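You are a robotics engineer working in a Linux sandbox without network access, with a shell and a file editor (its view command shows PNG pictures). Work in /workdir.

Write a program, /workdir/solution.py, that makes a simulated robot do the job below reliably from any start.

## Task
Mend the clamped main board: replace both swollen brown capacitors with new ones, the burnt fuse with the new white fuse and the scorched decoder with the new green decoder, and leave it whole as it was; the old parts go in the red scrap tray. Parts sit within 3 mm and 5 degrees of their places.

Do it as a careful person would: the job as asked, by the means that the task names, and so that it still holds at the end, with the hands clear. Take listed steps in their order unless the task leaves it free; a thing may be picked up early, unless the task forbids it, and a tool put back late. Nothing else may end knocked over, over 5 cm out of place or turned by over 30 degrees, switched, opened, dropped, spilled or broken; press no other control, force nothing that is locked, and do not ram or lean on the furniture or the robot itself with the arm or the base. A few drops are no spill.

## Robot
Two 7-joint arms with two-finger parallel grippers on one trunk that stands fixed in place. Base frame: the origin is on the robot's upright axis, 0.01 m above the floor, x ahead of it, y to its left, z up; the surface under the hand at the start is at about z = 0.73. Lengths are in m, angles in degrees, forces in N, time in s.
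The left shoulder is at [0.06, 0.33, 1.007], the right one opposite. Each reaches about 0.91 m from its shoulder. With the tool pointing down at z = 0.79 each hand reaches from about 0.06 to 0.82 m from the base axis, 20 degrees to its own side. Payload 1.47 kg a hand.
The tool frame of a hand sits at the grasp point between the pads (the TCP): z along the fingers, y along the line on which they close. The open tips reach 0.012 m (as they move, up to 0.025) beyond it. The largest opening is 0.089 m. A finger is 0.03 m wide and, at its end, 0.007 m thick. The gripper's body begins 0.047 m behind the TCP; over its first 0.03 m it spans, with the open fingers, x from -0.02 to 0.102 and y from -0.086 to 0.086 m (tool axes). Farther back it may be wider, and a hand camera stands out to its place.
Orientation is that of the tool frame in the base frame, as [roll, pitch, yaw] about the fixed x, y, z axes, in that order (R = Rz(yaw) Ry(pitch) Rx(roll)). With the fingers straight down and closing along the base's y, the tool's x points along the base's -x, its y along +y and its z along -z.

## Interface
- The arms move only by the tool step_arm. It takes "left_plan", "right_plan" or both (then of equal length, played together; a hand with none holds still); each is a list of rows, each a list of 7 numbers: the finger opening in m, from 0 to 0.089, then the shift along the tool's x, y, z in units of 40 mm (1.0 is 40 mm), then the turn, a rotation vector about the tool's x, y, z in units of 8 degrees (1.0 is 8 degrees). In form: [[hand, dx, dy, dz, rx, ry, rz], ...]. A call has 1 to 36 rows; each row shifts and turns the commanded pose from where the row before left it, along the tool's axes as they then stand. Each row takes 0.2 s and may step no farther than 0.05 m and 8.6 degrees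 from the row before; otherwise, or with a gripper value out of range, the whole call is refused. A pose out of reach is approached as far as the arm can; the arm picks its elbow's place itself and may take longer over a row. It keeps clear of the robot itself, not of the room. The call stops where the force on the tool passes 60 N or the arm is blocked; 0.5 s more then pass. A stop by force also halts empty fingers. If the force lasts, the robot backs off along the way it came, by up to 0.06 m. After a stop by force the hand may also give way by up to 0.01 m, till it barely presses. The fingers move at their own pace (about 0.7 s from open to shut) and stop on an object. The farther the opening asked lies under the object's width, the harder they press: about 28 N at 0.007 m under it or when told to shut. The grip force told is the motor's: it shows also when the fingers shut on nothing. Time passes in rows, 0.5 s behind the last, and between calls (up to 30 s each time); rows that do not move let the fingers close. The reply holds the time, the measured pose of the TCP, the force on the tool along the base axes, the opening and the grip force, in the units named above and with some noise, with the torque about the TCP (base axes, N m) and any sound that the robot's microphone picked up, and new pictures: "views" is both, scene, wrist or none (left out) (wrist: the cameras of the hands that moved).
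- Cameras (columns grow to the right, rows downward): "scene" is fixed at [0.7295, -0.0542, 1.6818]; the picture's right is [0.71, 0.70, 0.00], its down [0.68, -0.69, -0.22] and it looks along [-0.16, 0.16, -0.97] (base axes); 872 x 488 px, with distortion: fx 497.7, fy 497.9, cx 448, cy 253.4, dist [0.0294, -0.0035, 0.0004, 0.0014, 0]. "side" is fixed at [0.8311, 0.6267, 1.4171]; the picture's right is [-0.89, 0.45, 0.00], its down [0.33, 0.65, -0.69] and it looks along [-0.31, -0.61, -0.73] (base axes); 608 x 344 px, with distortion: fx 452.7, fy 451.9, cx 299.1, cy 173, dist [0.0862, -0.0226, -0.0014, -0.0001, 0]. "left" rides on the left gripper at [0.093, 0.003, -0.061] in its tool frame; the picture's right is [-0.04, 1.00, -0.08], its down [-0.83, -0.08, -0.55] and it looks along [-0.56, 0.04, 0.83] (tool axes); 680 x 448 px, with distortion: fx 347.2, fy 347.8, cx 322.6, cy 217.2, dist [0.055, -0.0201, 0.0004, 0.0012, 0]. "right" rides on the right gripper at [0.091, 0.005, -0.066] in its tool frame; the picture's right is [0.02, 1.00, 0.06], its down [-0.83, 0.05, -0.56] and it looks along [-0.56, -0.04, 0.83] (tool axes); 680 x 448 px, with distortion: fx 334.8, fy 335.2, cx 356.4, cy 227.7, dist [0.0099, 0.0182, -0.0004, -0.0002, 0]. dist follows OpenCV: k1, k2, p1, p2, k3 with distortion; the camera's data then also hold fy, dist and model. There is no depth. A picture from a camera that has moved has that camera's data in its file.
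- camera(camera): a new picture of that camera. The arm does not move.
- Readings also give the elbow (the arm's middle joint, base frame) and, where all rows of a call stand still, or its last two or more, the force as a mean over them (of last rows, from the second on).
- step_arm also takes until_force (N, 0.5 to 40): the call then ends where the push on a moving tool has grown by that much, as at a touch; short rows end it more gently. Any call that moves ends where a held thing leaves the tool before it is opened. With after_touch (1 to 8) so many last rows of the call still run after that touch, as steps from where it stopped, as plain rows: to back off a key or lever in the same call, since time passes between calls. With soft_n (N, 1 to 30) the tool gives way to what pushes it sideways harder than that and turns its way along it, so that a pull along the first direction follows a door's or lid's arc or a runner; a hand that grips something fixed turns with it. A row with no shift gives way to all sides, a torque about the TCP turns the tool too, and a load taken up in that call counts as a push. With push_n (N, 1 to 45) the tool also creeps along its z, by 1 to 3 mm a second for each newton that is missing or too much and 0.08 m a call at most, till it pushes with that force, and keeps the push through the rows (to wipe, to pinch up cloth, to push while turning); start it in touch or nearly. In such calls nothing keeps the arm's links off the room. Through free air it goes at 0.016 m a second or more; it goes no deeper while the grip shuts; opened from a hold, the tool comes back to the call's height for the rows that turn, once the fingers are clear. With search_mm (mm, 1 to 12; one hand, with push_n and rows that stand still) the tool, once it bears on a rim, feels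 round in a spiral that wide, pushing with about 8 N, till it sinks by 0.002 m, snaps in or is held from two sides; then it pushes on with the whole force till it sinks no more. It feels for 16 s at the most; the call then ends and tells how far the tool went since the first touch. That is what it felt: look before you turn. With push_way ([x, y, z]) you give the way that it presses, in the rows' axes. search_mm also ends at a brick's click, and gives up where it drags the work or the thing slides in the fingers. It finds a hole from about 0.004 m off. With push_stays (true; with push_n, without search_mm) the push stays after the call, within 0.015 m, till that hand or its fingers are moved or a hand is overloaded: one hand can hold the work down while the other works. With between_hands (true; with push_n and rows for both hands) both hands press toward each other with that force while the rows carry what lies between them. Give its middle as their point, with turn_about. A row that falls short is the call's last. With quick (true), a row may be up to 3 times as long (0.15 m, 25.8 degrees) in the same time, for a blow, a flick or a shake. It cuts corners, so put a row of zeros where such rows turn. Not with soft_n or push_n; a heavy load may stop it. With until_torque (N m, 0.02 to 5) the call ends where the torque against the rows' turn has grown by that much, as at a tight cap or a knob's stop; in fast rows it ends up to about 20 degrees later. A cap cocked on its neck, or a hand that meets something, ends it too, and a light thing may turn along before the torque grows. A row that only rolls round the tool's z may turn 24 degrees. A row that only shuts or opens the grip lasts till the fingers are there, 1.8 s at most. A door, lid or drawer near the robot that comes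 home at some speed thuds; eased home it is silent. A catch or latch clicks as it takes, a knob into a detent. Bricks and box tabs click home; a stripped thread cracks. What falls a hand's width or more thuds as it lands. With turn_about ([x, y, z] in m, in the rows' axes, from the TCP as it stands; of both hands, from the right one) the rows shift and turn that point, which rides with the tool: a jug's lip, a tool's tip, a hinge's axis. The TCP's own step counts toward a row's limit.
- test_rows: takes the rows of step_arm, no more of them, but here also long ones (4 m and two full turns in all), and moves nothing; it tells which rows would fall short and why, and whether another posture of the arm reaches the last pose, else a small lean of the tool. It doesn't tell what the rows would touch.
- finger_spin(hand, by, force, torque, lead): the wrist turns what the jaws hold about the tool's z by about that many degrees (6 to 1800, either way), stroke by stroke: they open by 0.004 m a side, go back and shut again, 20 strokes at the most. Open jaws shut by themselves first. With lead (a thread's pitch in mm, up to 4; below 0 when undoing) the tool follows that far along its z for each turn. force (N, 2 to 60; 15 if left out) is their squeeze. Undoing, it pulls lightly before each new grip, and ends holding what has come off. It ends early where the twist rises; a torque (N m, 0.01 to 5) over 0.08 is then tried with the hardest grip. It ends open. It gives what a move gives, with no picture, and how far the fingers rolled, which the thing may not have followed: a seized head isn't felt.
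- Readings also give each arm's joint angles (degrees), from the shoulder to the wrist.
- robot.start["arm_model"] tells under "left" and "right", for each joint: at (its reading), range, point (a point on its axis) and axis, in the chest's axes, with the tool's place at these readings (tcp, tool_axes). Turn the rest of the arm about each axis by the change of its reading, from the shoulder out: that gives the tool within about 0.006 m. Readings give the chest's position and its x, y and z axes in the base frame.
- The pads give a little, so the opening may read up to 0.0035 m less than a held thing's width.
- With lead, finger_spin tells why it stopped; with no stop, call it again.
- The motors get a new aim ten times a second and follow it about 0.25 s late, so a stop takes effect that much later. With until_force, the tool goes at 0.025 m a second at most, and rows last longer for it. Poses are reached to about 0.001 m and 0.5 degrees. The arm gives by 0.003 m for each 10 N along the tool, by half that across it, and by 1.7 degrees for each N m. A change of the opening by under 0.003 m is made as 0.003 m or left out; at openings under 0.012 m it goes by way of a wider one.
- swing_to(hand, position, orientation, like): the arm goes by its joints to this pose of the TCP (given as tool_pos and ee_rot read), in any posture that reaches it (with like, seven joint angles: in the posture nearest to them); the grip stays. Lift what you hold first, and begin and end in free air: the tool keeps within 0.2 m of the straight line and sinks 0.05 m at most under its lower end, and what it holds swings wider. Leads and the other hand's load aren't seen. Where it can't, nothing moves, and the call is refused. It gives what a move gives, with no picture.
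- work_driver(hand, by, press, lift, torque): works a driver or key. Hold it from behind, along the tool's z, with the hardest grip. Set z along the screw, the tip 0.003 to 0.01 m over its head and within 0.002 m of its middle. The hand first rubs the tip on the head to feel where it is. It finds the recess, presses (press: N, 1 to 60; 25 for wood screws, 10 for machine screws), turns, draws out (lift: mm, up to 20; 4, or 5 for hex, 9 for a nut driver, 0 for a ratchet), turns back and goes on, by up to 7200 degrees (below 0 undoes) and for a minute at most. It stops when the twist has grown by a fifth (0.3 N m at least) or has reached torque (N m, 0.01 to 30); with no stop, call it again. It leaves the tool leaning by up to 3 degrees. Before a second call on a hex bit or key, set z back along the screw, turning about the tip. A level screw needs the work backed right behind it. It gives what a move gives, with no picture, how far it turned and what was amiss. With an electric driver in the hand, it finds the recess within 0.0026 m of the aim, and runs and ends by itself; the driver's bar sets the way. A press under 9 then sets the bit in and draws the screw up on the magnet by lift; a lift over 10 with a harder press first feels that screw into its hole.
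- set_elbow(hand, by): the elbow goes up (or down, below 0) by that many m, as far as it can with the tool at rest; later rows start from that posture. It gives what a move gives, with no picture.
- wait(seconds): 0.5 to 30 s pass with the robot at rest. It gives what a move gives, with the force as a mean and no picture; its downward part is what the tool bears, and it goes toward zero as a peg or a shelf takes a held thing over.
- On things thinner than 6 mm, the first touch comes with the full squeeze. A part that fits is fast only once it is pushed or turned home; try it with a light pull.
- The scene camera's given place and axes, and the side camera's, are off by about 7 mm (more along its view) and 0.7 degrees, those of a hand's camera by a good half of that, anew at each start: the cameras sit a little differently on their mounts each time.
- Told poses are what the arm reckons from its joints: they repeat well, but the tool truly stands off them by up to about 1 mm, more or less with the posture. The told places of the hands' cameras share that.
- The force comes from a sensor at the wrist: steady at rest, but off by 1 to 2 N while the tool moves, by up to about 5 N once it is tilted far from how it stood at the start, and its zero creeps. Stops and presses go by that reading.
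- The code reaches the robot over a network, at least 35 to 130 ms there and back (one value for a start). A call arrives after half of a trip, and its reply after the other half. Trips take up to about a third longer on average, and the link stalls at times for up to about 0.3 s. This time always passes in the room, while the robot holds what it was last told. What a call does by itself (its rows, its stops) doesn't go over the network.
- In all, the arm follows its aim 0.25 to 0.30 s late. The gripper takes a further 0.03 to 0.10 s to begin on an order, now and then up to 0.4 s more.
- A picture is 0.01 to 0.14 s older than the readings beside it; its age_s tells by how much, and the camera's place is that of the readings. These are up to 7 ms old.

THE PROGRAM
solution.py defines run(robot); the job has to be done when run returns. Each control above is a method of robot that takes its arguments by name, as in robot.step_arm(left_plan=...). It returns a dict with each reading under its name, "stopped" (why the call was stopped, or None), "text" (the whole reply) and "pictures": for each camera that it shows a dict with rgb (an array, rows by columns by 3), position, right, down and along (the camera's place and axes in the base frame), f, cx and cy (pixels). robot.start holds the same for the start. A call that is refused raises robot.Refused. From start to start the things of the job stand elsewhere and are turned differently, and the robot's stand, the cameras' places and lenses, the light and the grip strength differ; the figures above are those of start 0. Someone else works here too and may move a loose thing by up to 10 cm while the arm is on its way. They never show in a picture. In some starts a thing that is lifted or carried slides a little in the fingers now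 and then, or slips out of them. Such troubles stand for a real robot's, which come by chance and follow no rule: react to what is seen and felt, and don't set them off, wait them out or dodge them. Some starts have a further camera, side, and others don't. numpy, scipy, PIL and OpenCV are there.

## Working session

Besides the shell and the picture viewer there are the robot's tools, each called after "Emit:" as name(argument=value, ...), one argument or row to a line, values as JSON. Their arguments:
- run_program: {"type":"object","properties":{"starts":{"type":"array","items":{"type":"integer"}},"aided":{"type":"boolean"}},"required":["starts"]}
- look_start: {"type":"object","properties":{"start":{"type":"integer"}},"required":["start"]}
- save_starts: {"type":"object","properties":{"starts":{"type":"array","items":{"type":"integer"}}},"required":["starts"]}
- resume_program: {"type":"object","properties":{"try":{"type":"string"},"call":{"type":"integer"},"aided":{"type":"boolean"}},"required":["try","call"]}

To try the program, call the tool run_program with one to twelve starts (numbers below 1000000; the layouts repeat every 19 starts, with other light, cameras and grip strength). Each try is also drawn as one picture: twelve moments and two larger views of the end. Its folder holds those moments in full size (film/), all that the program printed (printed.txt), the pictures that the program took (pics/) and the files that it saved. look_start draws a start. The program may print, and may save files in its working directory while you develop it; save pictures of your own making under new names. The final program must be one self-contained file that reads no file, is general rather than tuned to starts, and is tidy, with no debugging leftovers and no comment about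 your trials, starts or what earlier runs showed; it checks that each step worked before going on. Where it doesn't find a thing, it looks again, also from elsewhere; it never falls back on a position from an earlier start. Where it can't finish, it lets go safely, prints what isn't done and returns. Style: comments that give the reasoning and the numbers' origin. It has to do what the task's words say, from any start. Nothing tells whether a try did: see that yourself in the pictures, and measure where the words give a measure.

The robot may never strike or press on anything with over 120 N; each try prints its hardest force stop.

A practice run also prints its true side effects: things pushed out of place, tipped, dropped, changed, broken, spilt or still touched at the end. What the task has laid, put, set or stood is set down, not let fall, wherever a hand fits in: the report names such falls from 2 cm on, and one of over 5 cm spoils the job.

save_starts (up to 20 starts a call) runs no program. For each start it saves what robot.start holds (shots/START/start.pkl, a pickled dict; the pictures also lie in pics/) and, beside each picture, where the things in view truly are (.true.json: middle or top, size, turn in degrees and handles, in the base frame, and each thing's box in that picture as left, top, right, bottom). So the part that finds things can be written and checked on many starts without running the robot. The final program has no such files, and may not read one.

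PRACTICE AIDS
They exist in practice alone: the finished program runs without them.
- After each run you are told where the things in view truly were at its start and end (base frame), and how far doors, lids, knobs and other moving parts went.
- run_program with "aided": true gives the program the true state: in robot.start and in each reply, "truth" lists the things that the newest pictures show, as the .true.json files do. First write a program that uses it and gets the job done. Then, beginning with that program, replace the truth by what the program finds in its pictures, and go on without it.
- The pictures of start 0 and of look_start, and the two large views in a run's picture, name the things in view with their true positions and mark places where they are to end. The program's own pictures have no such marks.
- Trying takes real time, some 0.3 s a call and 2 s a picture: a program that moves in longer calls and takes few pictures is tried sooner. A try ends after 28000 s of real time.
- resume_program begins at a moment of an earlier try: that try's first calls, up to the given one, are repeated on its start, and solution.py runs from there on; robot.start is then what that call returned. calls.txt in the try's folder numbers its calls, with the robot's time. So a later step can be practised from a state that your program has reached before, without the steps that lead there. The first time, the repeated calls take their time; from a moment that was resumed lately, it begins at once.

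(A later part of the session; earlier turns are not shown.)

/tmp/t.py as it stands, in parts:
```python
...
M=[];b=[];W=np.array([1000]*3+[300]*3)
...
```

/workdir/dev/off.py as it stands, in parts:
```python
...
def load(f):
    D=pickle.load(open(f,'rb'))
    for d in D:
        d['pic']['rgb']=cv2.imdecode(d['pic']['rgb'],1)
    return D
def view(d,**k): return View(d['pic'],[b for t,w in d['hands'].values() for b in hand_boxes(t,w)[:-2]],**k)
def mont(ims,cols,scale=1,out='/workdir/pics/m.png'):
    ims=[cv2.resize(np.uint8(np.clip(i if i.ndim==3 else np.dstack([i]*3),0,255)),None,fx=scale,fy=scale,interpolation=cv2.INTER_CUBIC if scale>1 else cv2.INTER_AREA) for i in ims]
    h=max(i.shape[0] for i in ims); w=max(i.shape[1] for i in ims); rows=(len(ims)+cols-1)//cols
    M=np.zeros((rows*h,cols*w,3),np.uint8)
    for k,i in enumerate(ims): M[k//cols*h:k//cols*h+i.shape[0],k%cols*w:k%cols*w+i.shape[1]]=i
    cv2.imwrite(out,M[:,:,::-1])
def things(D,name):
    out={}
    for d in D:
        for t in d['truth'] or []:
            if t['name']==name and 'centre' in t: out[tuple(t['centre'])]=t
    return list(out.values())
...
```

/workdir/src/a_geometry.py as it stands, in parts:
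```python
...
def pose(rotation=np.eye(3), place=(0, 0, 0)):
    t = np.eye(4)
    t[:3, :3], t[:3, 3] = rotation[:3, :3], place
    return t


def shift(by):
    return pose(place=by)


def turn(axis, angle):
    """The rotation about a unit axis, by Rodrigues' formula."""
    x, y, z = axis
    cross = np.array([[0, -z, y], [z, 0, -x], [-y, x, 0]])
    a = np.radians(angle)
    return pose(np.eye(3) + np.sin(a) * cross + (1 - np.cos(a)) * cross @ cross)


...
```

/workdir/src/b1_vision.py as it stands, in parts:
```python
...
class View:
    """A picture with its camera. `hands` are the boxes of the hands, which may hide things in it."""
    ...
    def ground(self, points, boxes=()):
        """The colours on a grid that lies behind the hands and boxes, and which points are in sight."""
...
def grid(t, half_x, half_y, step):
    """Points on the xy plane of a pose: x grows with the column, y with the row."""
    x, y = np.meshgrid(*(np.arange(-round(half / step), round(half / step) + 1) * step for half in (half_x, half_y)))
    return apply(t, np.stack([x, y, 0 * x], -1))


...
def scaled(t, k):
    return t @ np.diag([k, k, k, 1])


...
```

```bash
cd /workdir; for f in log off t1 t4 t5 t6 t7; do echo "#### $f"; cat dev/$f.py; done
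```

```text
#### log


import pickle, time as _time
class Logged:
    def __init__(s,robot): s.r=robot; s.start=robot.start; s.Refused=robot.Refused; s.n=0; s.f=open('log.txt','w'); s.t0=_time.time()
    def note(s,*a): print('#',*a,file=s.f); s.f.flush()
    def __getattr__(s,name):
        def call(**k):
            try: r=getattr(s.r,name)(**k)
            except s.Refused as e: s.note('REFUSED',name,e); raise
            s.n+=1
            h=k.get('hand') or ('left' if 'left_plan' in k else 'right')
            if 'time' in r and h+'_tool_pos' in r:
                o={a:b for a,b in k.items() if a not in('left_plan','right_plan','position','orientation','like','hand','push_way')}
                extra={a:b for a,b in r.items() if not a.startswith(('left','right','chest','stopped')) and a not in('text','time','pictures','truth','stopped')}
                st=(r['stopped'] or '').replace('the force on the tool changed by as much as was asked','TOUCH').split('; the commanded')[0]
                print(s.n,r['time'],name[:5],h[0].upper(),len(k.get(h+'_plan',[])),o or '',r[h+'_tool_pos'],'F',r[h+'_force'],'w',r[h+'_grip_width'],'q',[int(a) for a in r[h+'_joint angles']],st,extra or '',file=s.f)
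            else: print(s.n,name,k.get('camera') or r['text'],file=s.f)
            s.f.flush(); s.last=r
            return r
        return call
#### off
import pickle,glob,sys,time
for f in sorted(glob.glob('/workdir/src/*.py')): exec(compile(open(f).read(),f,'exec'))
np.set_printoptions(precision=2,suppress=True,linewidth=190)
def load(f):
    D=pickle.load(open(f,'rb'))
    for d in D:
        d['pic']['rgb']=cv2.imdecode(d['pic']['rgb'],1)
    return D
def view(d,**k): return View(d['pic'],[b for t,w in d['hands'].values() for b in hand_boxes(t,w)[:-2]],**k)
def mont(ims,cols,scale=1,out='/workdir/pics/m.png'):
    ims=[cv2.resize(np.uint8(np.clip(i if i.ndim==3 else np.dstack([i]*3),0,255)),None,fx=scale,fy=scale,interpolation=cv2.INTER_CUBIC if scale>1 else cv2.INTER_AREA) for i in ims]
    h=max(i.shape[0] for i in ims); w=max(i.shape[1] for i in ims); rows=(len(ims)+cols-1)//cols
    M=np.zeros((rows*h,cols*w,3),np.uint8)
    for k,i in enumerate(ims): M[k//cols*h:k//cols*h+i.shape[0],k%cols*w:k%cols*w+i.shape[1]]=i
    cv2.imwrite(out,M[:,:,::-1])
def things(D,name):
    out={}
    for d in D:
        for t in d['truth'] or []:
            if t['name']==name and 'centre' in t: out[tuple(t['centre'])]=t
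    return list(out.values())
def old(f):
    r=pickle.load(open(f,'rb')); h=list(r['pictures'])[0]; st=r.get('state',r)
    return dict(cam=h,pic=r['pictures'][h],hands={n:(pose(Rotation.from_euler('xyz',st[n+'_ee_rot'],degrees=True).as_matrix(),st[n+'_tool_pos']),st[n+'_grip_width']) for n in('left','right')})
#### t1
from off import *
PCB=block((-76,-46,-1.6),(76,46,0))
def draw(o,x,im=None,s=1):
    im=np.uint8(np.clip(o.view.rgb,0,255)).copy() if im is None else im
    for p in o.pixels(x,o.edges(x)[0]): cv2.circle(im,tuple(np.int32((p*s+(s-1)/2)*16).tolist()),12,(255,0,255),-1,cv2.LINE_AA,4)
    return im
def coarse(v,c=(0.6,0,0.77),half=(0.3,0.45),step=0.004):
    P=grid(shift(c),*half,step); c,seen=v.ground(P)
    return best_rectangles(ramp(green(c),0.3,0.6)*seen,P,(0.194,0.117),angles=range(0,180,3))[0]
def survey(ds,T,k=1.27,asp=0.02):
    O=[];F=[]
    V=[view(d) for d in ds]
    def seen(v,x): return v.t@inverse(v.t@nudge(x[:6]))
    c=np.zeros(6)
    for d,v in zip(ds,V):
        t,w=d['hands'][d['cam']]
        F+=[Finger(v,w,s,lambda x,v=v,t=t:seen(v,x[:6]+c)@t) for s in(-1,1)]
        O+=[Outline(v,PCB,green,lambda x,v=v:seen(v,x[:6]+c)@scaled(T@nudge([*x[6:9],0,0,x[9]]),k+x[10])@np.diag([1,1+x[11],1,1]))]
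    c,g0=fit(F,[4,4,6,.3,.3,.3],(24,12,6,3,2))
    x,g=fit(F+O,[4,4,6,.5,.5,.5,10,10,10,3,0.04,asp],(20,12,6,3,2,2))
    return c,x[:6]+c,T@nudge([*x[6:9],0,0,x[9]]),k+x[10],g0,g,F,O,x
if __name__=='__main__':
  ims=[]
  for f in sorted(glob.glob('../runs/011*/data.pkl')):
    D=load(f); B=things(D,'clamped main board')[0]; t0=time.time()
    s,T=coarse(view(D[0])); s2,T=coarse(view(D[1]),T[:3,3],(0.17,0.17),0.003); kt=B['size'][0]/0.1605
    print(f[8:20],round(s,2),round(s2,2),T[:3,3]*1000,round(heading(T[:3,0])),B['centre'],B['yaw'],round(kt,3),round(B['foot_top_z'][0]+0.0192*kt,4),things(D,'slate work mat')[0]['size'])
    T=T@turn(Z,180); out={}
    for h in('left','right'):
        c0,c,T1,k,g0,g,F,O,x=survey([d for d in D if d['cam']==h and d['tag'].startswith('survey')],T)
        print('   ',c,T1[:3,3]*1000,round(heading(T1[:3,0]),2),round(k,4),round(92*(1+x[11]),2),round(g,2),*[apply(inverse(T1),t['centre'])/k*1000 for n in('swollen brown capacitor','burnt fuse','tin shield cover') for t in things(D,n)]); out[h]=(c,T1,k)
        im=draw(O[1],x); [draw(o,x,im) for o in F[2:4]]; ims.append(im)
    pickle.dump(out,open('cal_%s.pkl'%f.split('/')[2],'wb'))
  mont(ims[:4],2,1)
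#### t4
from t1 import *
import t1
t1.PCB=PCB=block((-76,-45.8,-0.5),(76,45.8,0))
def tall(T,k): return [Box(T,np.array(lo)*MM*k,np.array(hi)*MM*k) for lo,hi in(((-59,-31,0),(-41,-12,29)),((-59,13,0),(-41,32,29)),((13,-3,0),(60,30,28)),((-16,-34,0),(13,-24,11)),((32,-44,0),(68,-25,11)))]
cal=pickle.load(open('cal_0.pkl','rb')); S=[]
for h,n in(('L','left'),('R','right')):
    c,T,k=cal[n]; S+=[(view(old(f'../runs/005_start0/cal{h}{i}.pkl'),correction=c),scaled(T,k)) for i in range(6)]
t0=time.time(); PR=Print(S,0.074,0.044,tall(T,k)); print(time.time()-t0)
def refit(n,focus):
    d=old(n); c,T,k=cal[d['cam']]; v=view(d,correction=c); t0=time.time()
    T=scaled(PR.search(v,scaled(T,k),0.04,range(-16,17,2)),1/k); t1_=time.time()
    pl=lambda x:scaled(T@nudge(x),k)
    x,g=fit([Patches(v,PR,pl,np.array(focus)*MM,tall(T,k))],[3,3,1.5,.2,.2,2],(8,3,2)); print(n[-12:],x,round(g,2),pl(x)[:3,3]*1000,round(heading(pl(x)[:3,0]),2),round(t1_-t0,2),round(time.time()-t1_,2)); return v,pl(x)
def patch(n,c,hx=24,hy=16,step=0.1):
    v,t=refit(n,c)
    P=grid(t@shift(np.array(c)*MM),hx*MM,hy*MM,step*MM); im=np.uint8(np.clip(v.ground(P)[0],0,255))
    for u in range(-hx,hx+1,2):
        for w in range(-hy,hy+1,2): cv2.circle(im,(round((u+hx)/step),round((w+hy)/step)),2 if u==0 or w==0 else 1,(255,0,0) if u%10==0 and w%10==0 else (0,255,255),-1)
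    return im[::-1]
R='../runs/004_start0/%s.pkl'
ims=[patch(R%n,(-50,-21.5,5.5)) for n in('clip0','fuse_b','cap1_b','sock1')]+[patch(R%n,(36.3,13.3,5.5)) for n in('clip0','fuse_b','sock0','slot0')]+[patch(R%n,(-1.5,-29,7.6)) for n in('fuse0','fuse1','cap0_a')]+[PR.image[::-1]*50+128]
mont(ims,4,1)
#### t5
from t1 import *
import json
def board_box(B,k): return Box(pose(turn(Z,B['yaw']),B['centre']),np.array([-82,-52,-15])*MM*k,np.array([82,52,6])*MM*k)
def test(tag,v,tr,half=(0.3,0.5),c=(0.6,0.05),step=0.0015):
    g=lambda n:[t for t in tr if t['name']==n and 'centre' in t]
    B=g('clamped main board')[0]; k=B['size'][0]/0.1605; z=B['foot_top_z'][0]; boxes=[board_box(B,k)]; t0=time.time()
    boxes+=[Box(pose(turn(Z,t['yaw']),t['centre']),-np.array(t['size'])/2-0.005,np.array(t['size'])/2+0.005) for t in g('red scrap tray')]
    if tag.endswith('scene'): boxes=[Box(b.t,-b.half-[.012,.012,0],b.half+[.012,.012,0]) for b in boxes]
    o=[]
    for kind,n,cnt in((CAPACITOR,'new blue capacitor',3),(DECODER,'new green decoder',2),(FUSE,'new white fuse',3)):
        F=spot(v,kind,k,grid(shift([*c,z-0.003+kind.footprint[2]*k/2]),*half,step),boxes,cnt)
        for s,t in F:
            d=min([np.linalg.norm(t[:2,3]-a['centre'][:2]) for a in g(n)]+[9])
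            o.append('%.1f:'%s+('%d'%(d*1000) if d<0.03 else 'X(%.2f,%.2f)'%tuple(t[:2,3]) if s>0.4 else 'x'))
            if s>0.6 and kind is not FUSE: boxes.append(Box(shift(t[:3,3]),[-.024,-.024,0],[.024,.024,0]))
        o.append('|')
    print(tag,*o,round(time.time()-t0,1))
for f in sorted(glob.glob('../runs/011*/data.pkl')):
    D=load(f); cal=pickle.load(open('cal_%s.pkl'%f.split('/')[2],'rb'))
    test(f[12:20]+'scene',view(D[0]),D[0]['truth'])
    d=[d for d in D if d['tag']=='over'][0]; test(f[12:20]+'over',view(d,correction=cal['left'][0]),D[0]['truth'])
for s in range(20):
    st=pickle.load(open(f'../shots/{s}/start.pkl','rb')); tr=json.load(open(f'../shots/{s}/pics/000_scene.true.json')); tr=tr if isinstance(tr,list) else tr['things']
    test('%d scene'%s,View(st['pictures']['scene']),tr)
#### t6
from t1 import *
def board_box(B,k): return Box(pose(turn(Z,B['yaw']),B['centre']),np.array([-81,-51,-15])*MM*k,np.array([81,51,-5])*MM*k)
def crop(v,kind,t,k,S=5,h=48):
    c=np.int32(v.project(t[:3,3])); im=np.pad(np.uint8(np.clip(v.rgb,0,255)),((h+200,h+200),(h+200,h+200),(0,0)))[c[1]+200:c[1]+200+2*h,c[0]+200:c[0]+200+2*h]; im=cv2.resize(im,None,fx=S,fy=S,interpolation=cv2.INTER_CUBIC)
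    f=lambda P:np.int32((v.project(apply(scaled(t,k),P))-c+h)*S+(S-1)/2)
    o=Outline(v,kind.body,None,lambda x:scaled(t,k))
    for p in f(o.edges(0)[0])[::2]: cv2.circle(im,tuple(p.tolist()),1,(255,0,255),-1)
    b=-kind.size[2]/2/MM
    for i,(x,sx,sy) in enumerate(kind.prongs): cv2.polylines(im,[cv2.convexHull(f(block((x-sx/2,-sy/2,b-5.6),(x+sx/2,sy/2,b))))],True,[(255,0,0),(0,255,255)][i])
    return im
if __name__=='__main__':
  ims=[]
  for f in sorted(glob.glob('../runs/011*/data.pkl')):
    D=load(f); cal=pickle.load(open('cal_%s.pkl'%f.split('/')[2],'rb')); B=things(D,'clamped main board')[0]; k=things(D,'slate work mat')[0]['size'][0]/0.5
    for kind,name in((CAPACITOR,'new blue capacitor'),(DECODER,'new green decoder'),(FUSE,'new white fuse')):
        for j,c in enumerate(things(D[:1],name)):
            V=[view(d,correction=cal[d['cam']][0]) for d in D if d['tag'][:-1]==name.split()[-1]+str(j)]; t0=time.time()
            z=B['foot_top_z'][0]-0.003+kind.footprint[2]*k/2
            s,t=spot(V[0],kind,k,grid(shift([*c['centre'][:2],z]),0.04,0.04,0.0008),[board_box(B,k)])[0]
            pl=lambda x:scaled(shift(t[:3,3])@nudge(x)@pose(t),k)@np.diag([1+x[6],1+x[6 if kind is CAPACITOR else 7],1+x[7 if kind is FUSE else 8],1])
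            T,g=measure_lying(kind,V,t,k)
            t=T; x2,g2=fit([o for v in V for o in outlines_of(kind,v,pl)],[3,3,4,4,4,8,.1,.1,.1],(3,2,2))
            e=''
            if kind.prongs:
                T=T@key_turn(kind,[(v,T) for v in V],k,True); ev=lambda T:sum(keying_evidence(kind,v,T,k) for v in V)
                T2=T@turn(X,180); T2=T2@key_turn(kind,[(v,T2) for v in V],k,False); e=np.array([ev(T),ev(T@turn(Z,180)),ev(T2)])
            print(f[17:19],kind.name[:3],round(s,1),round(g,2),(kind.box(T,k).t[:3,3]-c['centre'])*1000,np.degrees(np.arcsin(T[2,[0,2]])).round(),x2[6:]*100,e,round(time.time()-t0,1))
            ims+=[crop(v,kind,T,k,2.5) for v in V]
  mont(ims,8,1)
#### t7
from t1 import *
ims=[]
for f in sorted(glob.glob('../runs/011*/data.pkl')):
    D=load(f); cal=pickle.load(open('cal_%s.pkl'%f.split('/')[2],'rb')); M=things(D,'slate work mat')[0]; TR=things(D,'red scrap tray')[0]; _,T,k=cal['left']
    V=[view(d,correction=cal[d['cam']][0]) for d in D if d['tag']=='over']; zm=T[2,3]-0.0192*k
    P=grid(shift([*T[:2,3],zm]),0.25,0.5,0.004); G=[v.ground(P) for v in V]; n=sum(s for c,s in G)
    like=lambda tone,d:(sum(tone(c)*s for c,s in G)+d*1e-3)/(n+1e-3)
    s1,tr=best_rectangles(like(red,0),P,(0.103*k,0.087*k),angles=range(0,180,5))[0]
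    bx=[Box(T,np.array([-80,-50,-30])*MM*k,np.array([80,50,0])*MM*k),Box(tr,[-.07,-.06,-.01],[.07,.06,.03])]
    s2,m=best_rectangles(np.maximum(like(cool,0.5),np.min([b.distance(P) for b in bx],0)<0),P,(0.5*k,0.159*k),angles=range(60,121,2))[0]
    O=[Outline(v,block((-250,-79.5,-0.1),(250,79.5,0)),cool,lambda x:scaled(m@nudge(x),k),0.5,bx) for v in V]
    x,g=fit(O,[15,8,0.5,.1,.1,3],(20,10,5,3)); m2=m@nudge(x)
    O2=[Outline(v,block((-51.5,-43.5,0),(51.5,43.5,22)),red,lambda x:scaled(tr@nudge(x),k)@np.diag([1+x[6],1+x[7],1,1]),0.3) for v in V]
    x2,g2=fit(O2,[8,8,0.5,.1,.1,5,.05,.05],(15,8,4,3)); t2=tr@nudge(x2)
    print(round(s2,2),round(g,2),x[:2],(m2[:2,3]-M['centre'][:2])*1000,round(heading(m2[:3,0])-180-M['yaw'],1),'tray',round(s1,2),round(g2,2),(t2[:2,3]-TR['centre'][:2])*1000,round(heading(t2[:3,0])-180-TR['yaw'],1),x2[6:],np.array(TR['size'])/k*1000)
    S=[view(d,correction=cal[d['cam']][0]) for d in D if d['cam']=='left']
    O3=[Outline(v,block((-80,-50,-19.2),(80,50,-10)),dark,lambda x:scaled(T@nudge([x[3],x[4],0,0,0,0]),k)@shift([0,0,-0.0192])@np.diag([1+x[0],1+x[1],1+x[2],1])@shift([0,0,0.0192]),0.3,[Box(T,np.array([-77,-47,-2])*MM*k,np.array([77,47,0])*MM*k)]) for v in S]
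    print('   base',*fit(O3,[.03,.03,.4,1,1],(6,4,3,2)))
    v=[view(d,correction=cal[d['cam']][0]) for d in D if d['tag']=='fuse0a'][0]; c=things(D,'new white fuse')[0]['centre']
    a,b=[v.ground(grid(shift([*c[:2],zm+h]),0.09,0.09,0.0005))[0] for h in(0.001,0.009)]; a[(red(a)>0.3)&(red(b)>0.3)]*=[0,1,0]; ims.append(a)
mont(ims,5,1)
```

```bash
cd /workdir; for f in e8 e9; do echo "#### $f"; cat dev/$f.py; done; cat shots/0/pics/*scene.true.json | head -c 5000; ls shots/0 shots/0/pics
```

```text
#### e8
def thing(r,name): return [t for t in r['truth'] if t['name']==name and 'centre' in t]
def give(A):
    out=unit((A.at[:3,3]-A.shoulder)*[1,1,0]); return (0.7*np.eye(3)+0.4*(np.outer(out,Z)+np.outer(Z,out)))*MM
def bear(A,f): A.move(shift(0.9*give(A)@(A.force-A.tare-f*Z))@A.aim,loaded=True); A.robot.note('lag',(A.at[:3,3]-A.aim[:3,3])*1000)
def dither(A,t): A.move(*[shift(np.ones(3)*f*MM)@t for f in(0,1.6,1.6,-1.2,-1.2,.9,.9,-.6,-.6,.3,.3,0)])
def run(robot):
    s=robot.start; robot=Logged(robot); note=robot.note
    np.set_printoptions(precision=1,suppress=True,linewidth=200)
    out=open('out.txt','w')
    def say(*a): print(*a,file=out); out.flush(); note(*a)
    L=Arm(robot,'left'); R=Arm(robot,'right')
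    B=thing(s,'clamped main board')[0]; k=B['size'][0]/0.1605
    T=pose(turn(Z,B['yaw']),[*B['centre'][:2],B['foot_top_z'][0]+0.0192*k]); by=B['yaw']+90
    def sw(A,t): A.swing(t,A.posture(t))
    def hold(spot,att):
        H=placed(att,[0,-0.007,tip(0)],apply(T,spot))
        L.set_grip(0); sw(L,shift([0,0.08,0.12])@H); L.move(shift([0,0,0.06])@H,shift([0,0,0.008])@H); L.tare=L.force; L.move_by([0,0,-0.02],step=0.003,until_force=3)
        for f in(12,22,22): bear(L,f)
    def trials(A,G,P,offs,up):
        for d,search in offs:
            t=P@nudge([d[0],d[1],0,*(list(d[2:])+[0,0,0])[:3]])@inverse(P)@G
            dither(A,shift([0,0,up])@t); A.tare=A.force
            A.move_by([0,0,-up-0.003],step=0.002,until_force=3); z1=A.at[2,3]-t[2,3]; h=A.heard; zs=[]
            if search:
                A.move(A.aim,A.aim,A.aim,push_n=20,push_way=(-A.aim[2,:3]).tolist(),search_mm=search); h+=A.heard
                say('   ',robot.last['stopped'],[l for l in robot.last['text'].split('\n') if not l.startswith(('left','right','chest','truth'))][:6],A.force)
                A.aim=shift(-give(A)@(A.force-A.tare))@A.at
            else:
              for f in(5,10,16,22,28,34,40):
                if 'snap' in h: break
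                bear(A,f); h+=A.heard; zs.append((A.at[2,3]-t[2,3])*1000)
            say('TRIAL',d,search,'touch',round(z1*1000,1),np.array(zs),'end',((A.at[:3,3]-G[:3,3])@T[:3,:3]*1000),h,A.force,robot.last['right_moment'],turn_between(G,A.at))
            bear(A,0)
            if not pull(A,G,up): return
    def pull(A,G,up):
        F=0;h=''; z0=A.at[2,3]
        for f in range(3,45,3):
            bear(A,-f); F=min(F,A.force[2]-A.tare[2]); h+=A.heard
            if A.at[2,3]>z0+0.003: break
        rest=A.aim@inverse(A.at)
        say('  pulled',round(F,1),h,A.width,(A.at[:3,3]-G[:3,3])*1000,A.force)
        A.move(pose(A.aim,[*G[:2,3],A.aim[2,3]]),pose(A.aim,G[:3,3]+[0,0,up+0.005]),step=0.005)
        if np.linalg.norm(A.aim[:3,3]-A.at[:3,3])>0.0012: dither(A,A.aim); A.aim=pose(A.aim,A.at[:3,3])
        return A.width>0.002
    def grasp(A,G,w):
        A.set_grip(min(OPEN,w+0.014)); A.move(shift([0,0,0.06])@G); dither(A,G); A.tare=A.force; A.set_grip(0); say('grasp',A.force,A.width); bear(A,0); return pose(G,A.at[:3,3])
    def scrap(A,dx,dy):
        tr=thing(s,'red scrap tray')[0]['centre']
        A.move_by([0,0,0.04]); A.move(pose(A.aim,[tr[0]+dx,tr[1]+dy,A.aim[2,3]])); A.move_by([0,0,-0.16],step=0.005,until_force=3); A.set_grip(A.width+0.012); A.move_by([0,0,0.12])

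    def pic(name,cams):
        st=robot.wait(seconds=0.5); st={k:v for k,v in st.items() if k!='truth'}
        for c in cams:
            r=robot.camera(camera=c); r['state']=st; pickle.dump(r,open(name+'_'+c+'.pkl','wb'))
    c=thing(s,'tin shield cover')[0]
    G=placed(pointing_down(by,0),[0,0,tip(0.057)-0.02],np.r_[c['centre'][:2],c['foot_top_z'][1]])
    sw(R,shift([0,-0.05,0.08])@G)
    G=grasp(R,G,0.057); pull(R,G,0.04)
    trials(R,G,pose(T,np.r_[c['centre'][:2],c['foot_top_z'][0]]),[([0,0],0),([1,0],0),([0,-1],0)],0.04)
    R.move_by([0,0,0.0]); pic('coverheld',['right'])
    R.move(shift([0,0,-0.003])@G,step=0.003,until_force=3); R.set_grip(0.075); R.move_by([0,0,0.04]); R.set_grip(0); R.tare=R.force; R.move_by([0,0,-0.04],step=0.003,until_force=3)
    for f in(5,10,15,20,28,36): bear(R,f); say('press',R.force,R.at[2,3],R.heard)
    R.move_by([0,-0.1,0.15])
    c=max(thing(s,'new blue capacitor'),key=lambda t:t['centre'][1]); say(c)
    d=thing(s,'new green decoder')[0]; say(d)
    H=pose(pointing_down(90,-45),[0.43,0.0,T[2,3]+0.1])
    K=H@shift([-0.018,0,0.015])@frame(X,Y)@shift([0,0,-tip(0.02)])
    L.set_grip(0.021); R.set_grip(0.035); sw(L,H)
    for roll in(0,90,180,270):
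        t=K@turn(Z,roll); q=R.posture(t); say('roll',roll,q)
        if q is None: continue
        R.swing(t@shift([0,0,-0.06]),q)
        try: R.move(t,step=0.01)
        except Failed as e: say(e)
        say((R.at[:3,3]-t[:3,3])*1000,R.force,robot.last['stopped'])
        R.move(t@shift([0,0,-0.06]))
    t=placed(pointing_down(-90,-45),[0,0,0],np.array([0.45,-0.3,1.0])); sw(R,t)
#### e9
def thing(r,name): return [t for t in r['truth'] if t['name']==name and 'centre' in t]
def run(robot):
    s=robot.start; robot=Logged(robot); note=robot.note
    L=Arm(robot,'left'); R=Arm(robot,'right'); D=[]
    for A in(L,R):
        p=s['pictures'][A.name]; A.eye=inverse(A.at)@frame(p['along'],p['down'],p['position'])
    def sw(A,t): A.swing(t,A.posture(t))
    def pic(tag,c):
        r=robot.camera(camera=c); p=dict(r['pictures'][c]); p['rgb']=cv2.imencode('.png',p['rgb'])[1]
        D.append(dict(tag=tag,cam=c,pic=p,hands={A.name:(A.at,A.width) for A in(L,R)},truth=r.get('truth'))); return r
    def park(A): sw(A,pose(pointing_down(0),[0.33,A.side*0.42,0.98]))
    def eye(A,p,d,yaw,tilt):
        return placed(pointing_down(heading(p-A.shoulder)+yaw,tilt),apply(A.eye,[0,-0.15*d,d]),p)
    park(L); park(R); r=pic('scene','scene'); s=r if 'truth' in r else s
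    B=np.array(thing(s,'clamped main board')[0]['centre'])
    try:
      for A in(L,R):
        for i,(yaw,tilt,w) in enumerate(((-55,34,0.02),(0,15,0.05),(55,34,OPEN))):
            for f in(1,.8,.6,.4,0):
                t=eye(A,B,0.25,yaw*f,34+(tilt-34)*f)
                if A.posture(t) is not None: break
            A.set_grip(w); sw(A,t); pic('survey%d'%i,A.name)
        for name in('new blue capacitor','new green decoder','new white fuse','red scrap tray'):
            for j,c in enumerate(thing(s,name)):
                p=np.array(c['centre'])
                if p[1]*A.side<0: continue
                for tilt in(34,45,55):
                    t=eye(A,p,0.21,0,tilt)
                    if A.posture(t) is not None: break
                sw(A,t); pic(name.split()[-1]+str(j)+'a',A.name)
                if 'tray' not in name: A.move(A.aim@shift([0,0.07,0])); pic(name.split()[-1]+str(j)+'b',A.name)
        t=eye(A,np.array([0.63,0.25*A.side,B[2]]),0.36,0,34); sw(A,t); pic('over',A.name)
        park(A)
    finally: pickle.dump(D,open('data.pkl','wb'))
{"time_s": 0.0, "things": [{"name": "clamped main board", "centre": [0.653, 0.088, 0.756], "size": [0.202, 0.126, 0.036], "yaw": -84.0, "tilt": 0, "foot_top_z": [0.738, 0.774], "box": [425, 224, 540, 346]}, {"name": "new blue capacitor", "centre": [0.732, 0.256, 0.74], "size": [0.021, 0.021, 0.035], "yaw": 86.0, "tilt": 90, "foot_top_z": [0.728, 0.753], "box": [564, 243, 582, 261]}, {"name": "new blue capacitor", "centre": [0.761, 0.203, 0.74], "size": [0.021, 0.021, 0.035], "yaw": -45.0, "tilt": 90, "foot_top_z": [0.73, 0.751], "box": [558, 271, 571, 290]}, {"name": "new white fuse", "centre": [0.562, 0.364, 0.741], "size": [0.031, 0.006, 0.006], "yaw": 135.0, "tilt": 0, "foot_top_z": [0.738, 0.744], "box": [542, 150,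 545, 165]}, {"name": "new green decoder", "centre": [0.526, 0.212, 0.741], "size": [0.038, 0.008, 0.028], "yaw": 167.0, "tilt": 90, "foot_top_z": [0.738, 0.745], "box": [470, 186, 490, 207]}, {"name": "tin shield cover", "centre": [0.675, 0.045, 0.779], "size": [0.057, 0.04, 0.033], "yaw": -84.0, "tilt": 0, "foot_top_z": [0.762, 0.796], "box": [458, 286, 494, 325]}, {"name": "swollen brown capacitor", "centre": [0.62, 0.148, 0.78], "size": [0.021, 0.021, 0.035], "yaw": -84.0, "tilt": 0, "foot_top_z": [0.763, 0.797], "box": [487, 239, 499, 253]}, {"name": "swollen brown capacitor", "centre": [0.675, 0.154, 0.78], "size": [0.021, 0.021, 0.035], "yaw": -84.0, "tilt": 0, "foot_top_z": [0.763, 0.797], "box": [510, 256, 523, 270]}, {"name": "burnt fuse", "centre": [0.617, 0.086, 0.771], "size": [0.031, 0.006, 0.006], "yaw": -84.0, "tilt": 0, "foot_top_z": [0.768, 0.774], "box": [463, 262, 474, 276]}, {"name": "red scrap tray", "top": [0.691, -0.164, 0.742], "size": [0.134, 0.108], "yaw": -83.0}, {"name": "red scrap tray", "centre": [0.691, -0.164, 0.751], "size": [0.14, 0.115, 0.027], "yaw": -83.0, "tilt": 0, "foot_top_z": [0.738, 0.765], "box": [354, 347, 450, 449]}, {"name": "blue cloth", "centre": [0.662, -0.448, 0.751], "corners": [[0.594, -0.364, 0.739], [0.541, -0.543, 0.752], [0.796, -0.481, 0.731], [0.721, -0.392, 0.756]], "top_z": 0.804, "own_corners": [[0.796, -0.481, 0.731], [0.743, -0.411, 0.731], [0.591, -0.392, 0.731], [0.541, -0.543, 0.752]], "lies_open": 0.28, "box": [187, 435, 323, 508]}, {"name": "slate work mat", "centre": [0.638, 0.065, 0.739], "size": [0.629, 0.2, 0.018], "yaw": -83.0, "tilt": 0, "foot_top_z": [0.73, 0.748], "box": [324, 139, 603, 460]}]}shots/0:
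pics
start.pkl

shots/0/pics:
000_left.json
000_left.png
000_left.true.json
000_right.json
000_right.png
000_right.true.json
000_scene.json
000_scene.png
000_scene.true.json
000_side.json
000_side.png
000_side.true.json
```

View /workdir/start0/pics/000_scene.png

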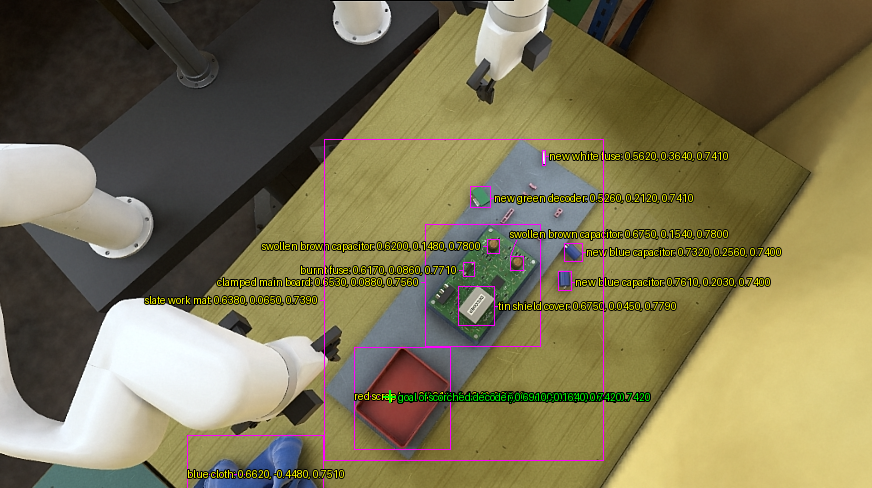

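```bash
cd /workdir/dev; cat > lay.py <<'E'
from off import *
import json
ims=[]
for s in range(20):
    st=pickle.load(open(f'../shots/{s}/start.pkl','rb')); tr=json.load(open(f'../shots/{s}/pics/000_scene.true.json'))['things']
    g=lambda n:[t for t in tr if t['name']==n and 'centre' in t]
    f=lambda n:' '.join('(%.2f,%.2f)'%tuple(t['centre'][:2]) for t in g(n))
    print(s,'B',f('clamped main board'),'T',f('red scrap tray'),'C',f('new blue capacitor'),'D',f('new green decoder'),'F',f('new white fuse'),[ (t['name'],t.get('centre')) for t in tr if t['name'] not in('clamped main board','red scrap tray','new blue capacitor','new green decoder','new white fuse','tin shield cover','swollen brown capacitor','burnt fuse','slate work mat','blue cloth')])
    v=View(st['pictures']['scene']); im=v.ground(grid(shift([0.6,0,0.735]),0.36,0.6,0.003))[0]
    ims.append(im.transpose(1,0,2)[::-1,::-1])
mont(ims,4,1)
E
python lay.py
```

```text
0 B (0.65,0.09) T (0.69,-0.16) C (0.73,0.26) (0.76,0.20) D (0.53,0.21) F (0.56,0.36) []
1 B (0.62,-0.10) T (0.67,-0.35) C (0.67,0.15) (0.65,0.08) D (0.47,-0.01) F (0.58,0.02) []
2 B (0.66,-0.01) T (0.67,-0.21) C (0.82,0.25) (0.80,0.14) D (0.56,0.15) F (0.66,0.33) []
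3 B (0.60,-0.02) T (0.62,-0.26) C (0.68,0.22) (0.71,0.15) D (0.51,-0.04) F (0.50,0.21) []
4 B (0.62,-0.03) T (0.65,-0.26) C (0.74,-0.04) (0.78,0.20) D (0.52,-0.03) F (0.55,0.24) []
5 B (0.60,-0.10) T (0.61,-0.30) C (0.70,0.08) (0.76,0.15) D (0.54,0.10) F (0.56,0.21) []
6 B (0.59,-0.15) T (0.60,-0.36) C (0.72,0.01) (0.79,-0.21) D (0.46,-0.01) F (0.56,0.15) []
7 B (0.65,-0.04) T (0.68,-0.24) C (0.71,0.10) (0.81,0.22) D (0.60,0.20) F (0.63,0.29) []
8 B (0.65,-0.01) T (0.68,-0.20) C (0.77,0.29) (0.72,0.17) D (0.55,0.10) F (0.56,0.33) []
9 B (0.64,0.01) T (0.64,-0.21) C (0.80,0.28) (0.74,0.17) D (0.59,0.22) F (0.62,0.27) []
10 B (0.67,0.00) T (0.68,-0.24) C (0.80,0.01) (0.73,0.16) D (0.63,0.24) F (0.78,0.30) []
11 B (0.64,0.05) T (0.68,-0.18) C (0.71,0.21) (0.74,0.07) D (0.54,0.03) F (0.63,0.35) []
12 B (0.62,-0.04) T (0.68,-0.29) C (0.74,-0.14) (0.71,0.09) D (0.49,0.12) F (0.73,0.24) []
13 B (0.60,-0.03) T  C (0.73,-0.03) (0.74,0.26) D (0.55,0.15) F (0.57,0.22) []
14 B (0.61,0.00) T (0.60,-0.26) C (0.72,0.04) (0.71,0.11) D (0.47,0.04) F (0.54,0.21) []
15 B (0.58,0.03) T (0.61,-0.18) C (0.72,-0.04) (0.71,0.05) D (0.47,0.22) F (0.56,0.34) []
16 B (0.57,-0.09) T (0.60,-0.30) C (0.57,0.07) (0.72,0.20) D (0.48,0.12) F (0.54,0.21) []
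17 B (0.62,-0.16) T (0.63,-0.36) C (0.65,-0.04) (0.78,0.01) D (0.49,0.01) F (0.72,0.17) []
18 B (0.64,0.02) T (0.70,-0.21) C (0.63,0.28) (0.74,0.14) D (0.50,0.22) F (0.59,0.27) []
19 B (0.65,0.09) T (0.69,-0.16) C (0.73,0.26) (0.76,0.20) D (0.53,0.21) F (0.56,0.36) []
```

View /workdir/pics/m.png

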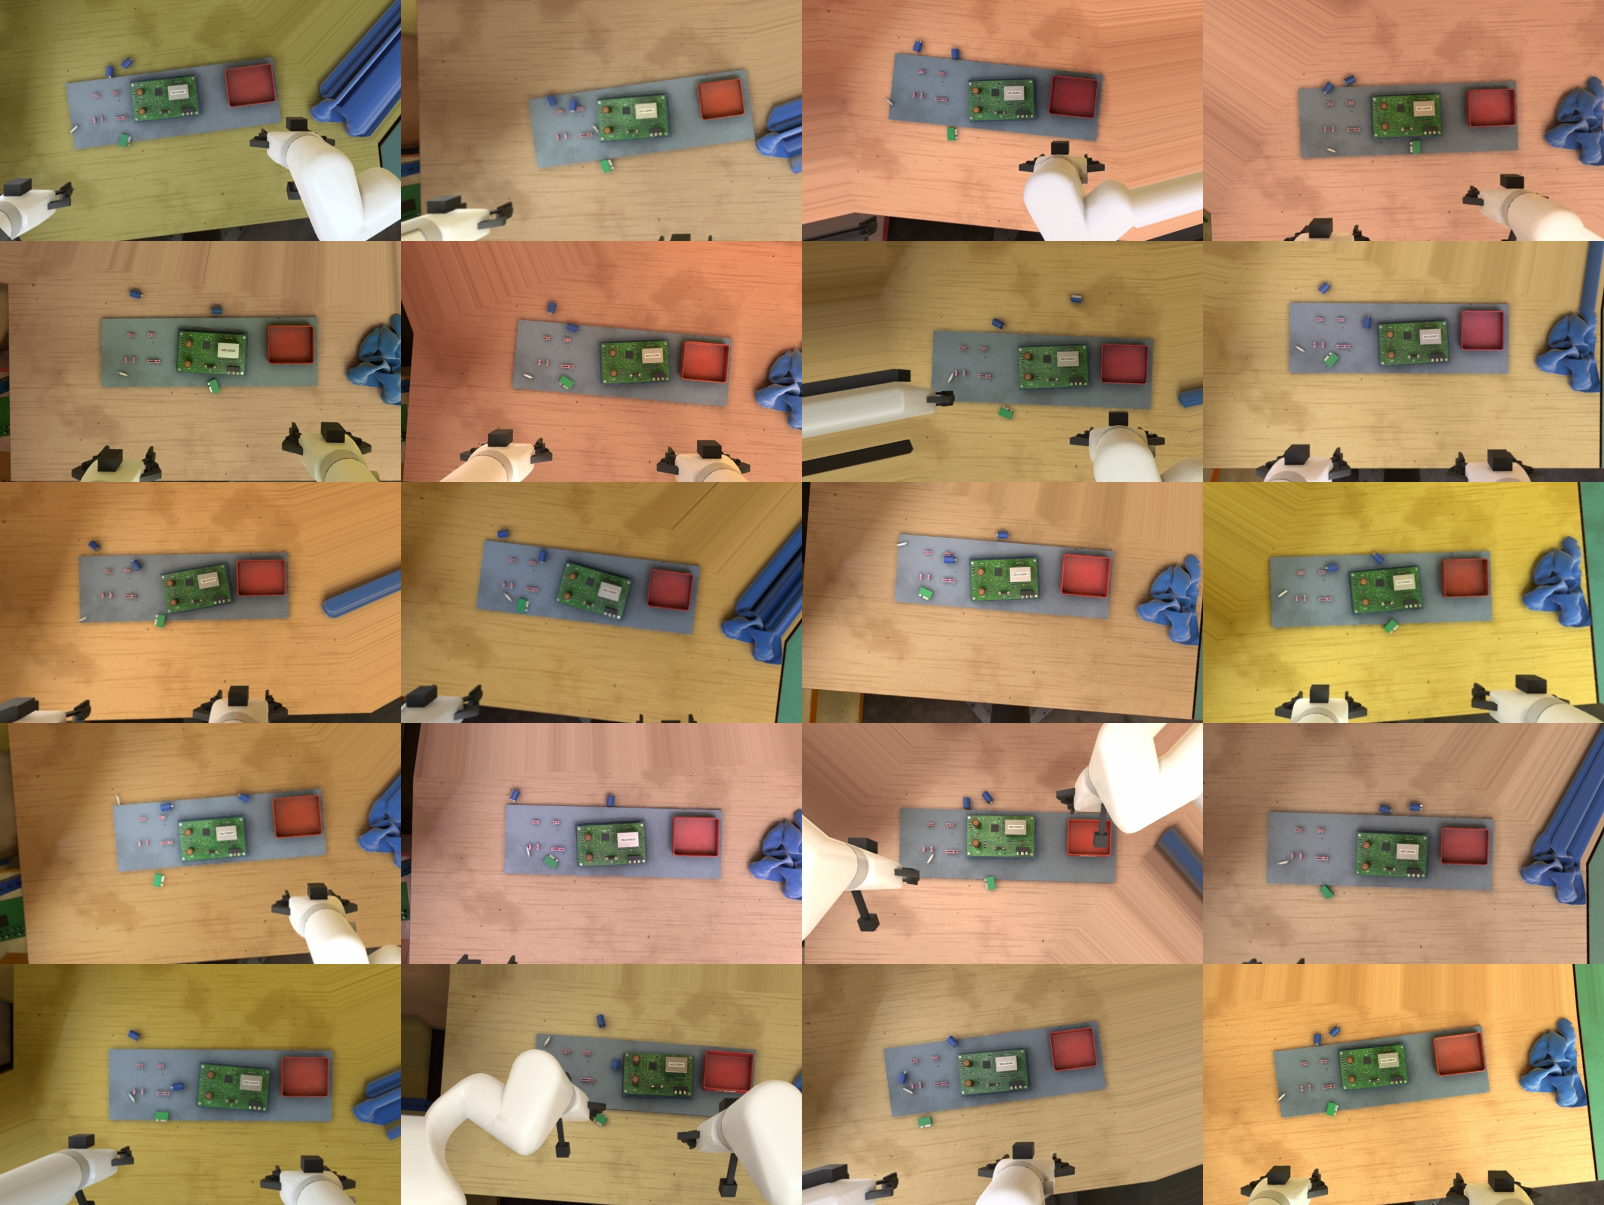

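```bash
cd /workdir/dev; cat > t8.py <<'E'
from t1 import *
ims=[]
for f in sorted(glob.glob('../runs/011*/data.pkl')):
    D=load(f); cal=pickle.load(open('cal_%s.pkl'%f.split('/')[2],'rb')); M=things(D,'slate work mat')[0]; k=M['size'][0]/0.5
    m=pose(turn(Z,M['yaw']),[*M['centre'][:2],M['foot_top_z'][1]]); print(M,k,(M['foot_top_z'][1]-M['foot_top_z'][0])/k)
    for tag in('fuse0a',):
        v=[view(d,correction=cal[d['cam']][0]) for d in D if d['tag']==tag][0]
        im=np.uint8(np.clip(v.ground(grid(scaled(m,k)@shift([-0.165,0,0]),0.065,0.07,0.00028))[0],0,255))
        for u in range(-220,-100,10):
            for w in range(-70,71,10): cv2.circle(im,(round((u+230)/.28),round((w+70)/.28)),3 if u%50==0 and w%50==0 else 1,(255,255,0),-1)
        ims.append(im[::-1])
mont(ims,3,1)
E
python t8.py
```

```text
{'name': 'slate work mat', 'centre': [0.612, -0.114, 0.754], 'size': [0.653, 0.208, 0.019], 'yaw': -83.0, 'tilt': 0, 'foot_top_z': [0.744, 0.763]} 1.306 0.014548238897396643
{'name': 'slate work mat', 'centre': [0.581, -0.113, 0.755], 'size': [0.653, 0.208, 0.019], 'yaw': -92.0, 'tilt': 0, 'foot_top_z': [0.745, 0.764]} 1.306 0.014548238897396643
{'name': 'slate work mat', 'centre': [0.647, 0.061, 0.749], 'size': [0.645, 0.205, 0.019], 'yaw': -88.0, 'tilt': 0, 'foot_top_z': [0.739, 0.758]} 1.29 0.014728682170542648
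{'name': 'slate work mat', 'centre': [0.639, -0.062, 0.748], 'size': [0.619, 0.197, 0.018], 'yaw': -86.0, 'tilt': 0, 'foot_top_z': [0.739, 0.757]} 1.238 0.014539579967689835
{'name': 'slate work mat', 'centre': [0.619, -0.121, 0.754], 'size': [0.654, 0.208, 0.019], 'yaw': -94.0, 'tilt': 0, 'foot_top_z': [0.744, 0.763]} 1.308 0.014525993883792061
```

View /workdir/pics/m.png

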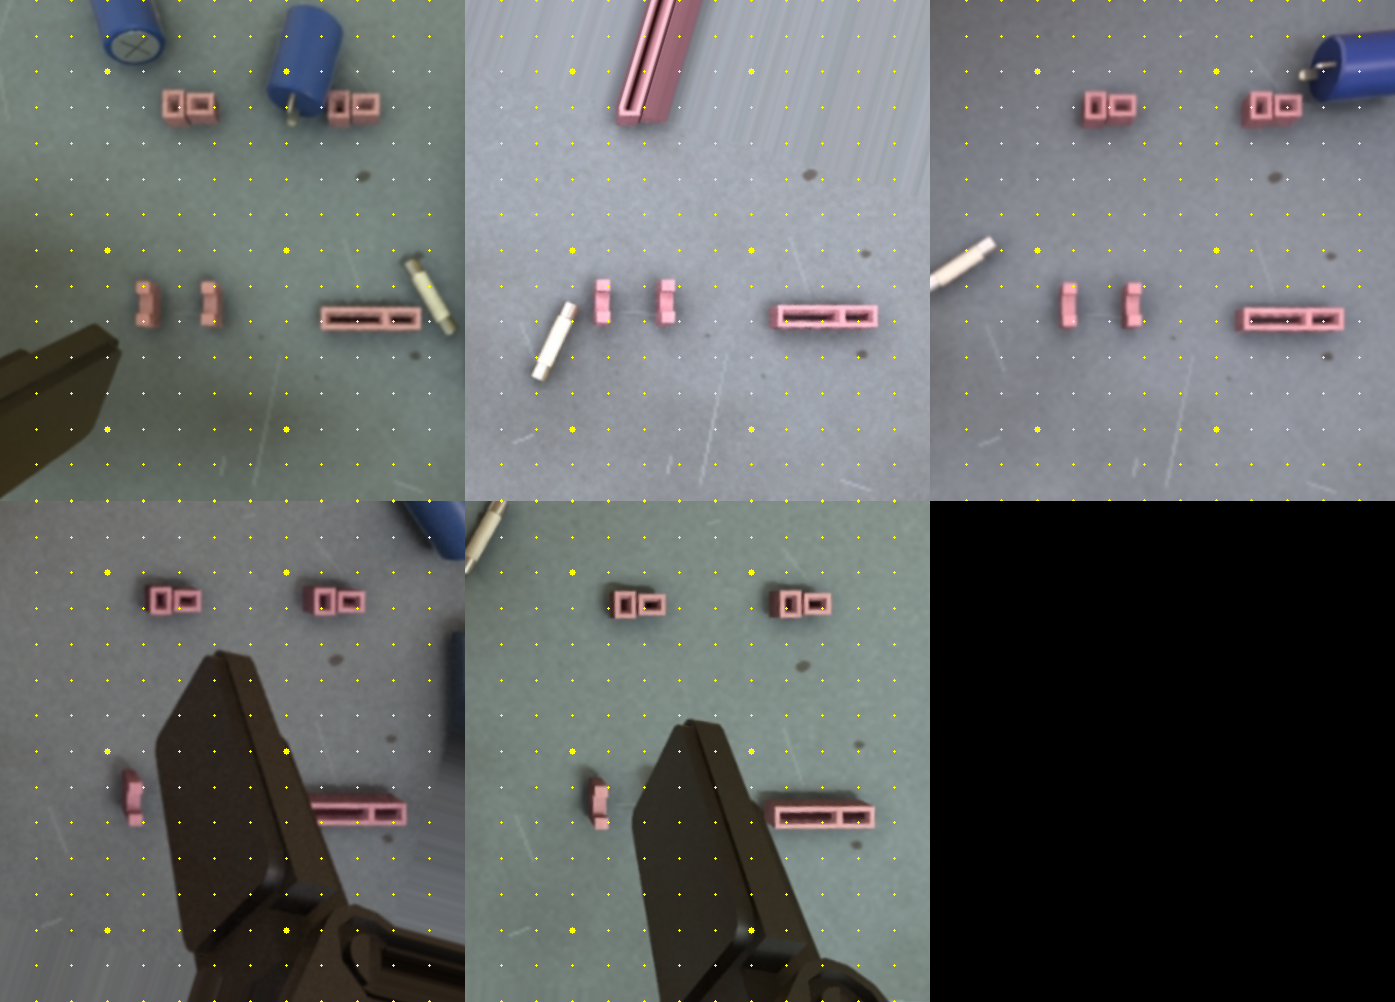

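```bash
cd /workdir; sed -n 52,75p dev/e7.py; grep -n "for i" -A4 dev/e5.py | head -30; tail -5 runs/010_start4/out.txt; cat runs/009_start4/out.txt | grep -n -i pulled | tail -22 | cut -c1-110
```

```text
    sw(R,shift([0,-0.1,0.1])@G)
    hold([-0.085,0,0],pointing_down(by,0,-45))
    G=grasp(R,G,0.021); pull(R,G,0.012)
    trials(R,G,pose(T,np.r_[c['centre'][:2],c['foot_top_z'][0]]),[([0,0],0),([1,0],0),([0,1],0),([-1.6,0],0),([0,-1.6],0),([0,0,0,0,8],0),([0,0,4,0,0],0),([0,0,0,4,0],0),([2,1],4),([-1,2.5],4),([0,0,0,0,-15],0),([0,2.4],0)],0.012)
    scrap(R,0.02,0.02)
    f=thing(s,'burnt fuse')[0]['centre']
    G=placed(pointing_down(by+90,40),[-0.015,0,tip(0.006)],np.array(f)-[0,0,0.004])
    sw(R,shift([0,-0.08,0.12])@G)
    G=grasp(R,G,0.006); pull(R,G,0.012); robot.camera(camera='right')
    trials(R,G,pose(T,f),[([0,0],0),([0.8,0],0),([0,1.5],0),([-1.6,0],0),([0,0,0,0,6],0),([0,0,0,5,0],0),([2,1],4)],0.012)
    scrap(R,-0.02,0.0)
    c=thing(s,'tin shield cover')[0]
    G=placed(pointing_down(by,0),[0,0,tip(0.057)-0.015],np.r_[c['centre'][:2],c['foot_top_z'][1]])
    sw(R,shift([0,-0.05,0.08])@G)
    G=grasp(R,G,0.057); pull(R,G,0.04)
    trials(R,G,pose(T,np.r_[c['centre'][:2],c['foot_top_z'][0]]),[([0,0],0),([1,0],0),([0,1],0),([-1.6,0],0),([0,0,0,0,3],0),([2,1],4)],0.04)
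    scrap(R,-0.17,0.0)
    G=placed(pointing_down(by-90,0),[0,0,tip(0.008)-0.012],np.r_[c['centre'][:2],T[2,3]+0.0228*k])
    sw(R,shift([0,-0.05,0.08])@G)
    G=grasp(R,G,0.008); pull(R,G,0.014)
    trials(R,G,pose(T,np.r_[c['centre'][:2],c['foot_top_z'][0]]),[([0,0],0),([1,0],0),([0,1],0),([-1.6,0],0),([0,-1.6],0),([0,0,0,0,4],0),([0,0,4,0,0],0),([0,0,0,4,0],0),([2,1],4)],0.014)
    scrap(R,0.0,-0.03)
24:        for i in range(1,16):
25-            A.move(pose(G,[*A.aim[:2,3],A.aim[2,3]+0.002])); F=min(F,A.force[2])
26-            if A.at[2,3]>G[2,3]+0.004 and A.force[2]>-2: break
27-        print('  pulled',F,A.heard,A.width); A.move(shift([0,0,up])@G)
28-    def grasp(A,G,w):
[-0.2  0.4 -0.3] [-0.2 -0.3  0.2] None
roll 180 [ 24.9  -0.5   0.  139.1  69.2  43.4  60.9]
[ 0.   0.  -0.1] [-0.6 -0.2  0.3] None
roll 270 [  10.8   23.2    0.   118.3 -115.9  -50.5  -37.6]
[-0.6  0.3 -0.7] [-0.3 -0.4  0.2] None
36:  pulled -10.8 pop 0.0057 [ 2.  -0.5  5.9] [-0.2 -0.1  0. ]
38:  pulled -12.0 pop 0.0057 [ 3.2 -0.1  6.7] [-0.2  0.1  0.1]
40:  pulled -0.2  0.0057 [ 3.4  3.5 11.1] [-0.4 -0.3  0.4]
42:  pulled 0  0.0057 [ 4.  -0.1  6.1] [-0.8 -0.1  0.8]
45:  pulled -11.2 pop 0.0057 [ 3.6 -0.1  5. ] [-0.3  0.   0.3]
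47:  pulled -2.1 pop 0.0592 [3.  1.8 8.1] [ 0.1 -0.1  2.2]
49:  pulled -0.6  0.0588 [3.6 2.2 9.5] [-0.3  0.2 -0.3]
51:  pulled -0.5  0.0588 [3.5 1.4 9.2] [-0.4  0.1 -0.2]
53:  pulled 0  0.0588 [2.2 1.6 6.3] [-0.5  0.1  0.1]
55:  pulled 0  0.0588 [3.  1.4 5.8] [-1.6 -0.5  4. ]
57:  pulled -0.2  0.0588 [4.2 2.8 9.4] [-0.4 -0.2 -0.5]
60:  pulled -0.7  0.0588 [0.3 0.2 6. ] [-0.3  0.1 -0.6]
62:  pulled -2.7 pop 0.008 [2.9 2.6 9.2] [-0.8  0.4  0.6]
64:  pulled -3.7 pop 0.008 [3.8 1.2 7.1] [-0.3  0.2 -0.4]
66:  pulled -3.8 pop 0.008 [4.  0.9 7.5] [-0.3  0.2 -0.3]
68:  pulled -2.0 pop 0.008 [4.6 1.4 7.4] [-0.4  0.3 -0.2]
70:  pulled 0  0.0076 [-2.   1.4  3.9] [-0.8  0.  -0.3]
72:  pulled -0.1  0.0076 [-2.5 -0.5  5.2] [-0.5  0.1 -0.5]
74:  pulled 0  0.0076 [ 3.5  1.6 10.1] [-0.5  0.1 -0.2]
76:  pulled 0  0.0076 [ 1.   1.3 10.9] [-0.5  0.4 -0.2]
78:  pulled -0.3  0.0076 [ 3.4 -1.1 10.9] [-0.5  0.2 -0.4]
81:  pulled -0.8 pop 0.0076 [4.6 0.9 8.4] [-0.4  0.  -0.3]
```

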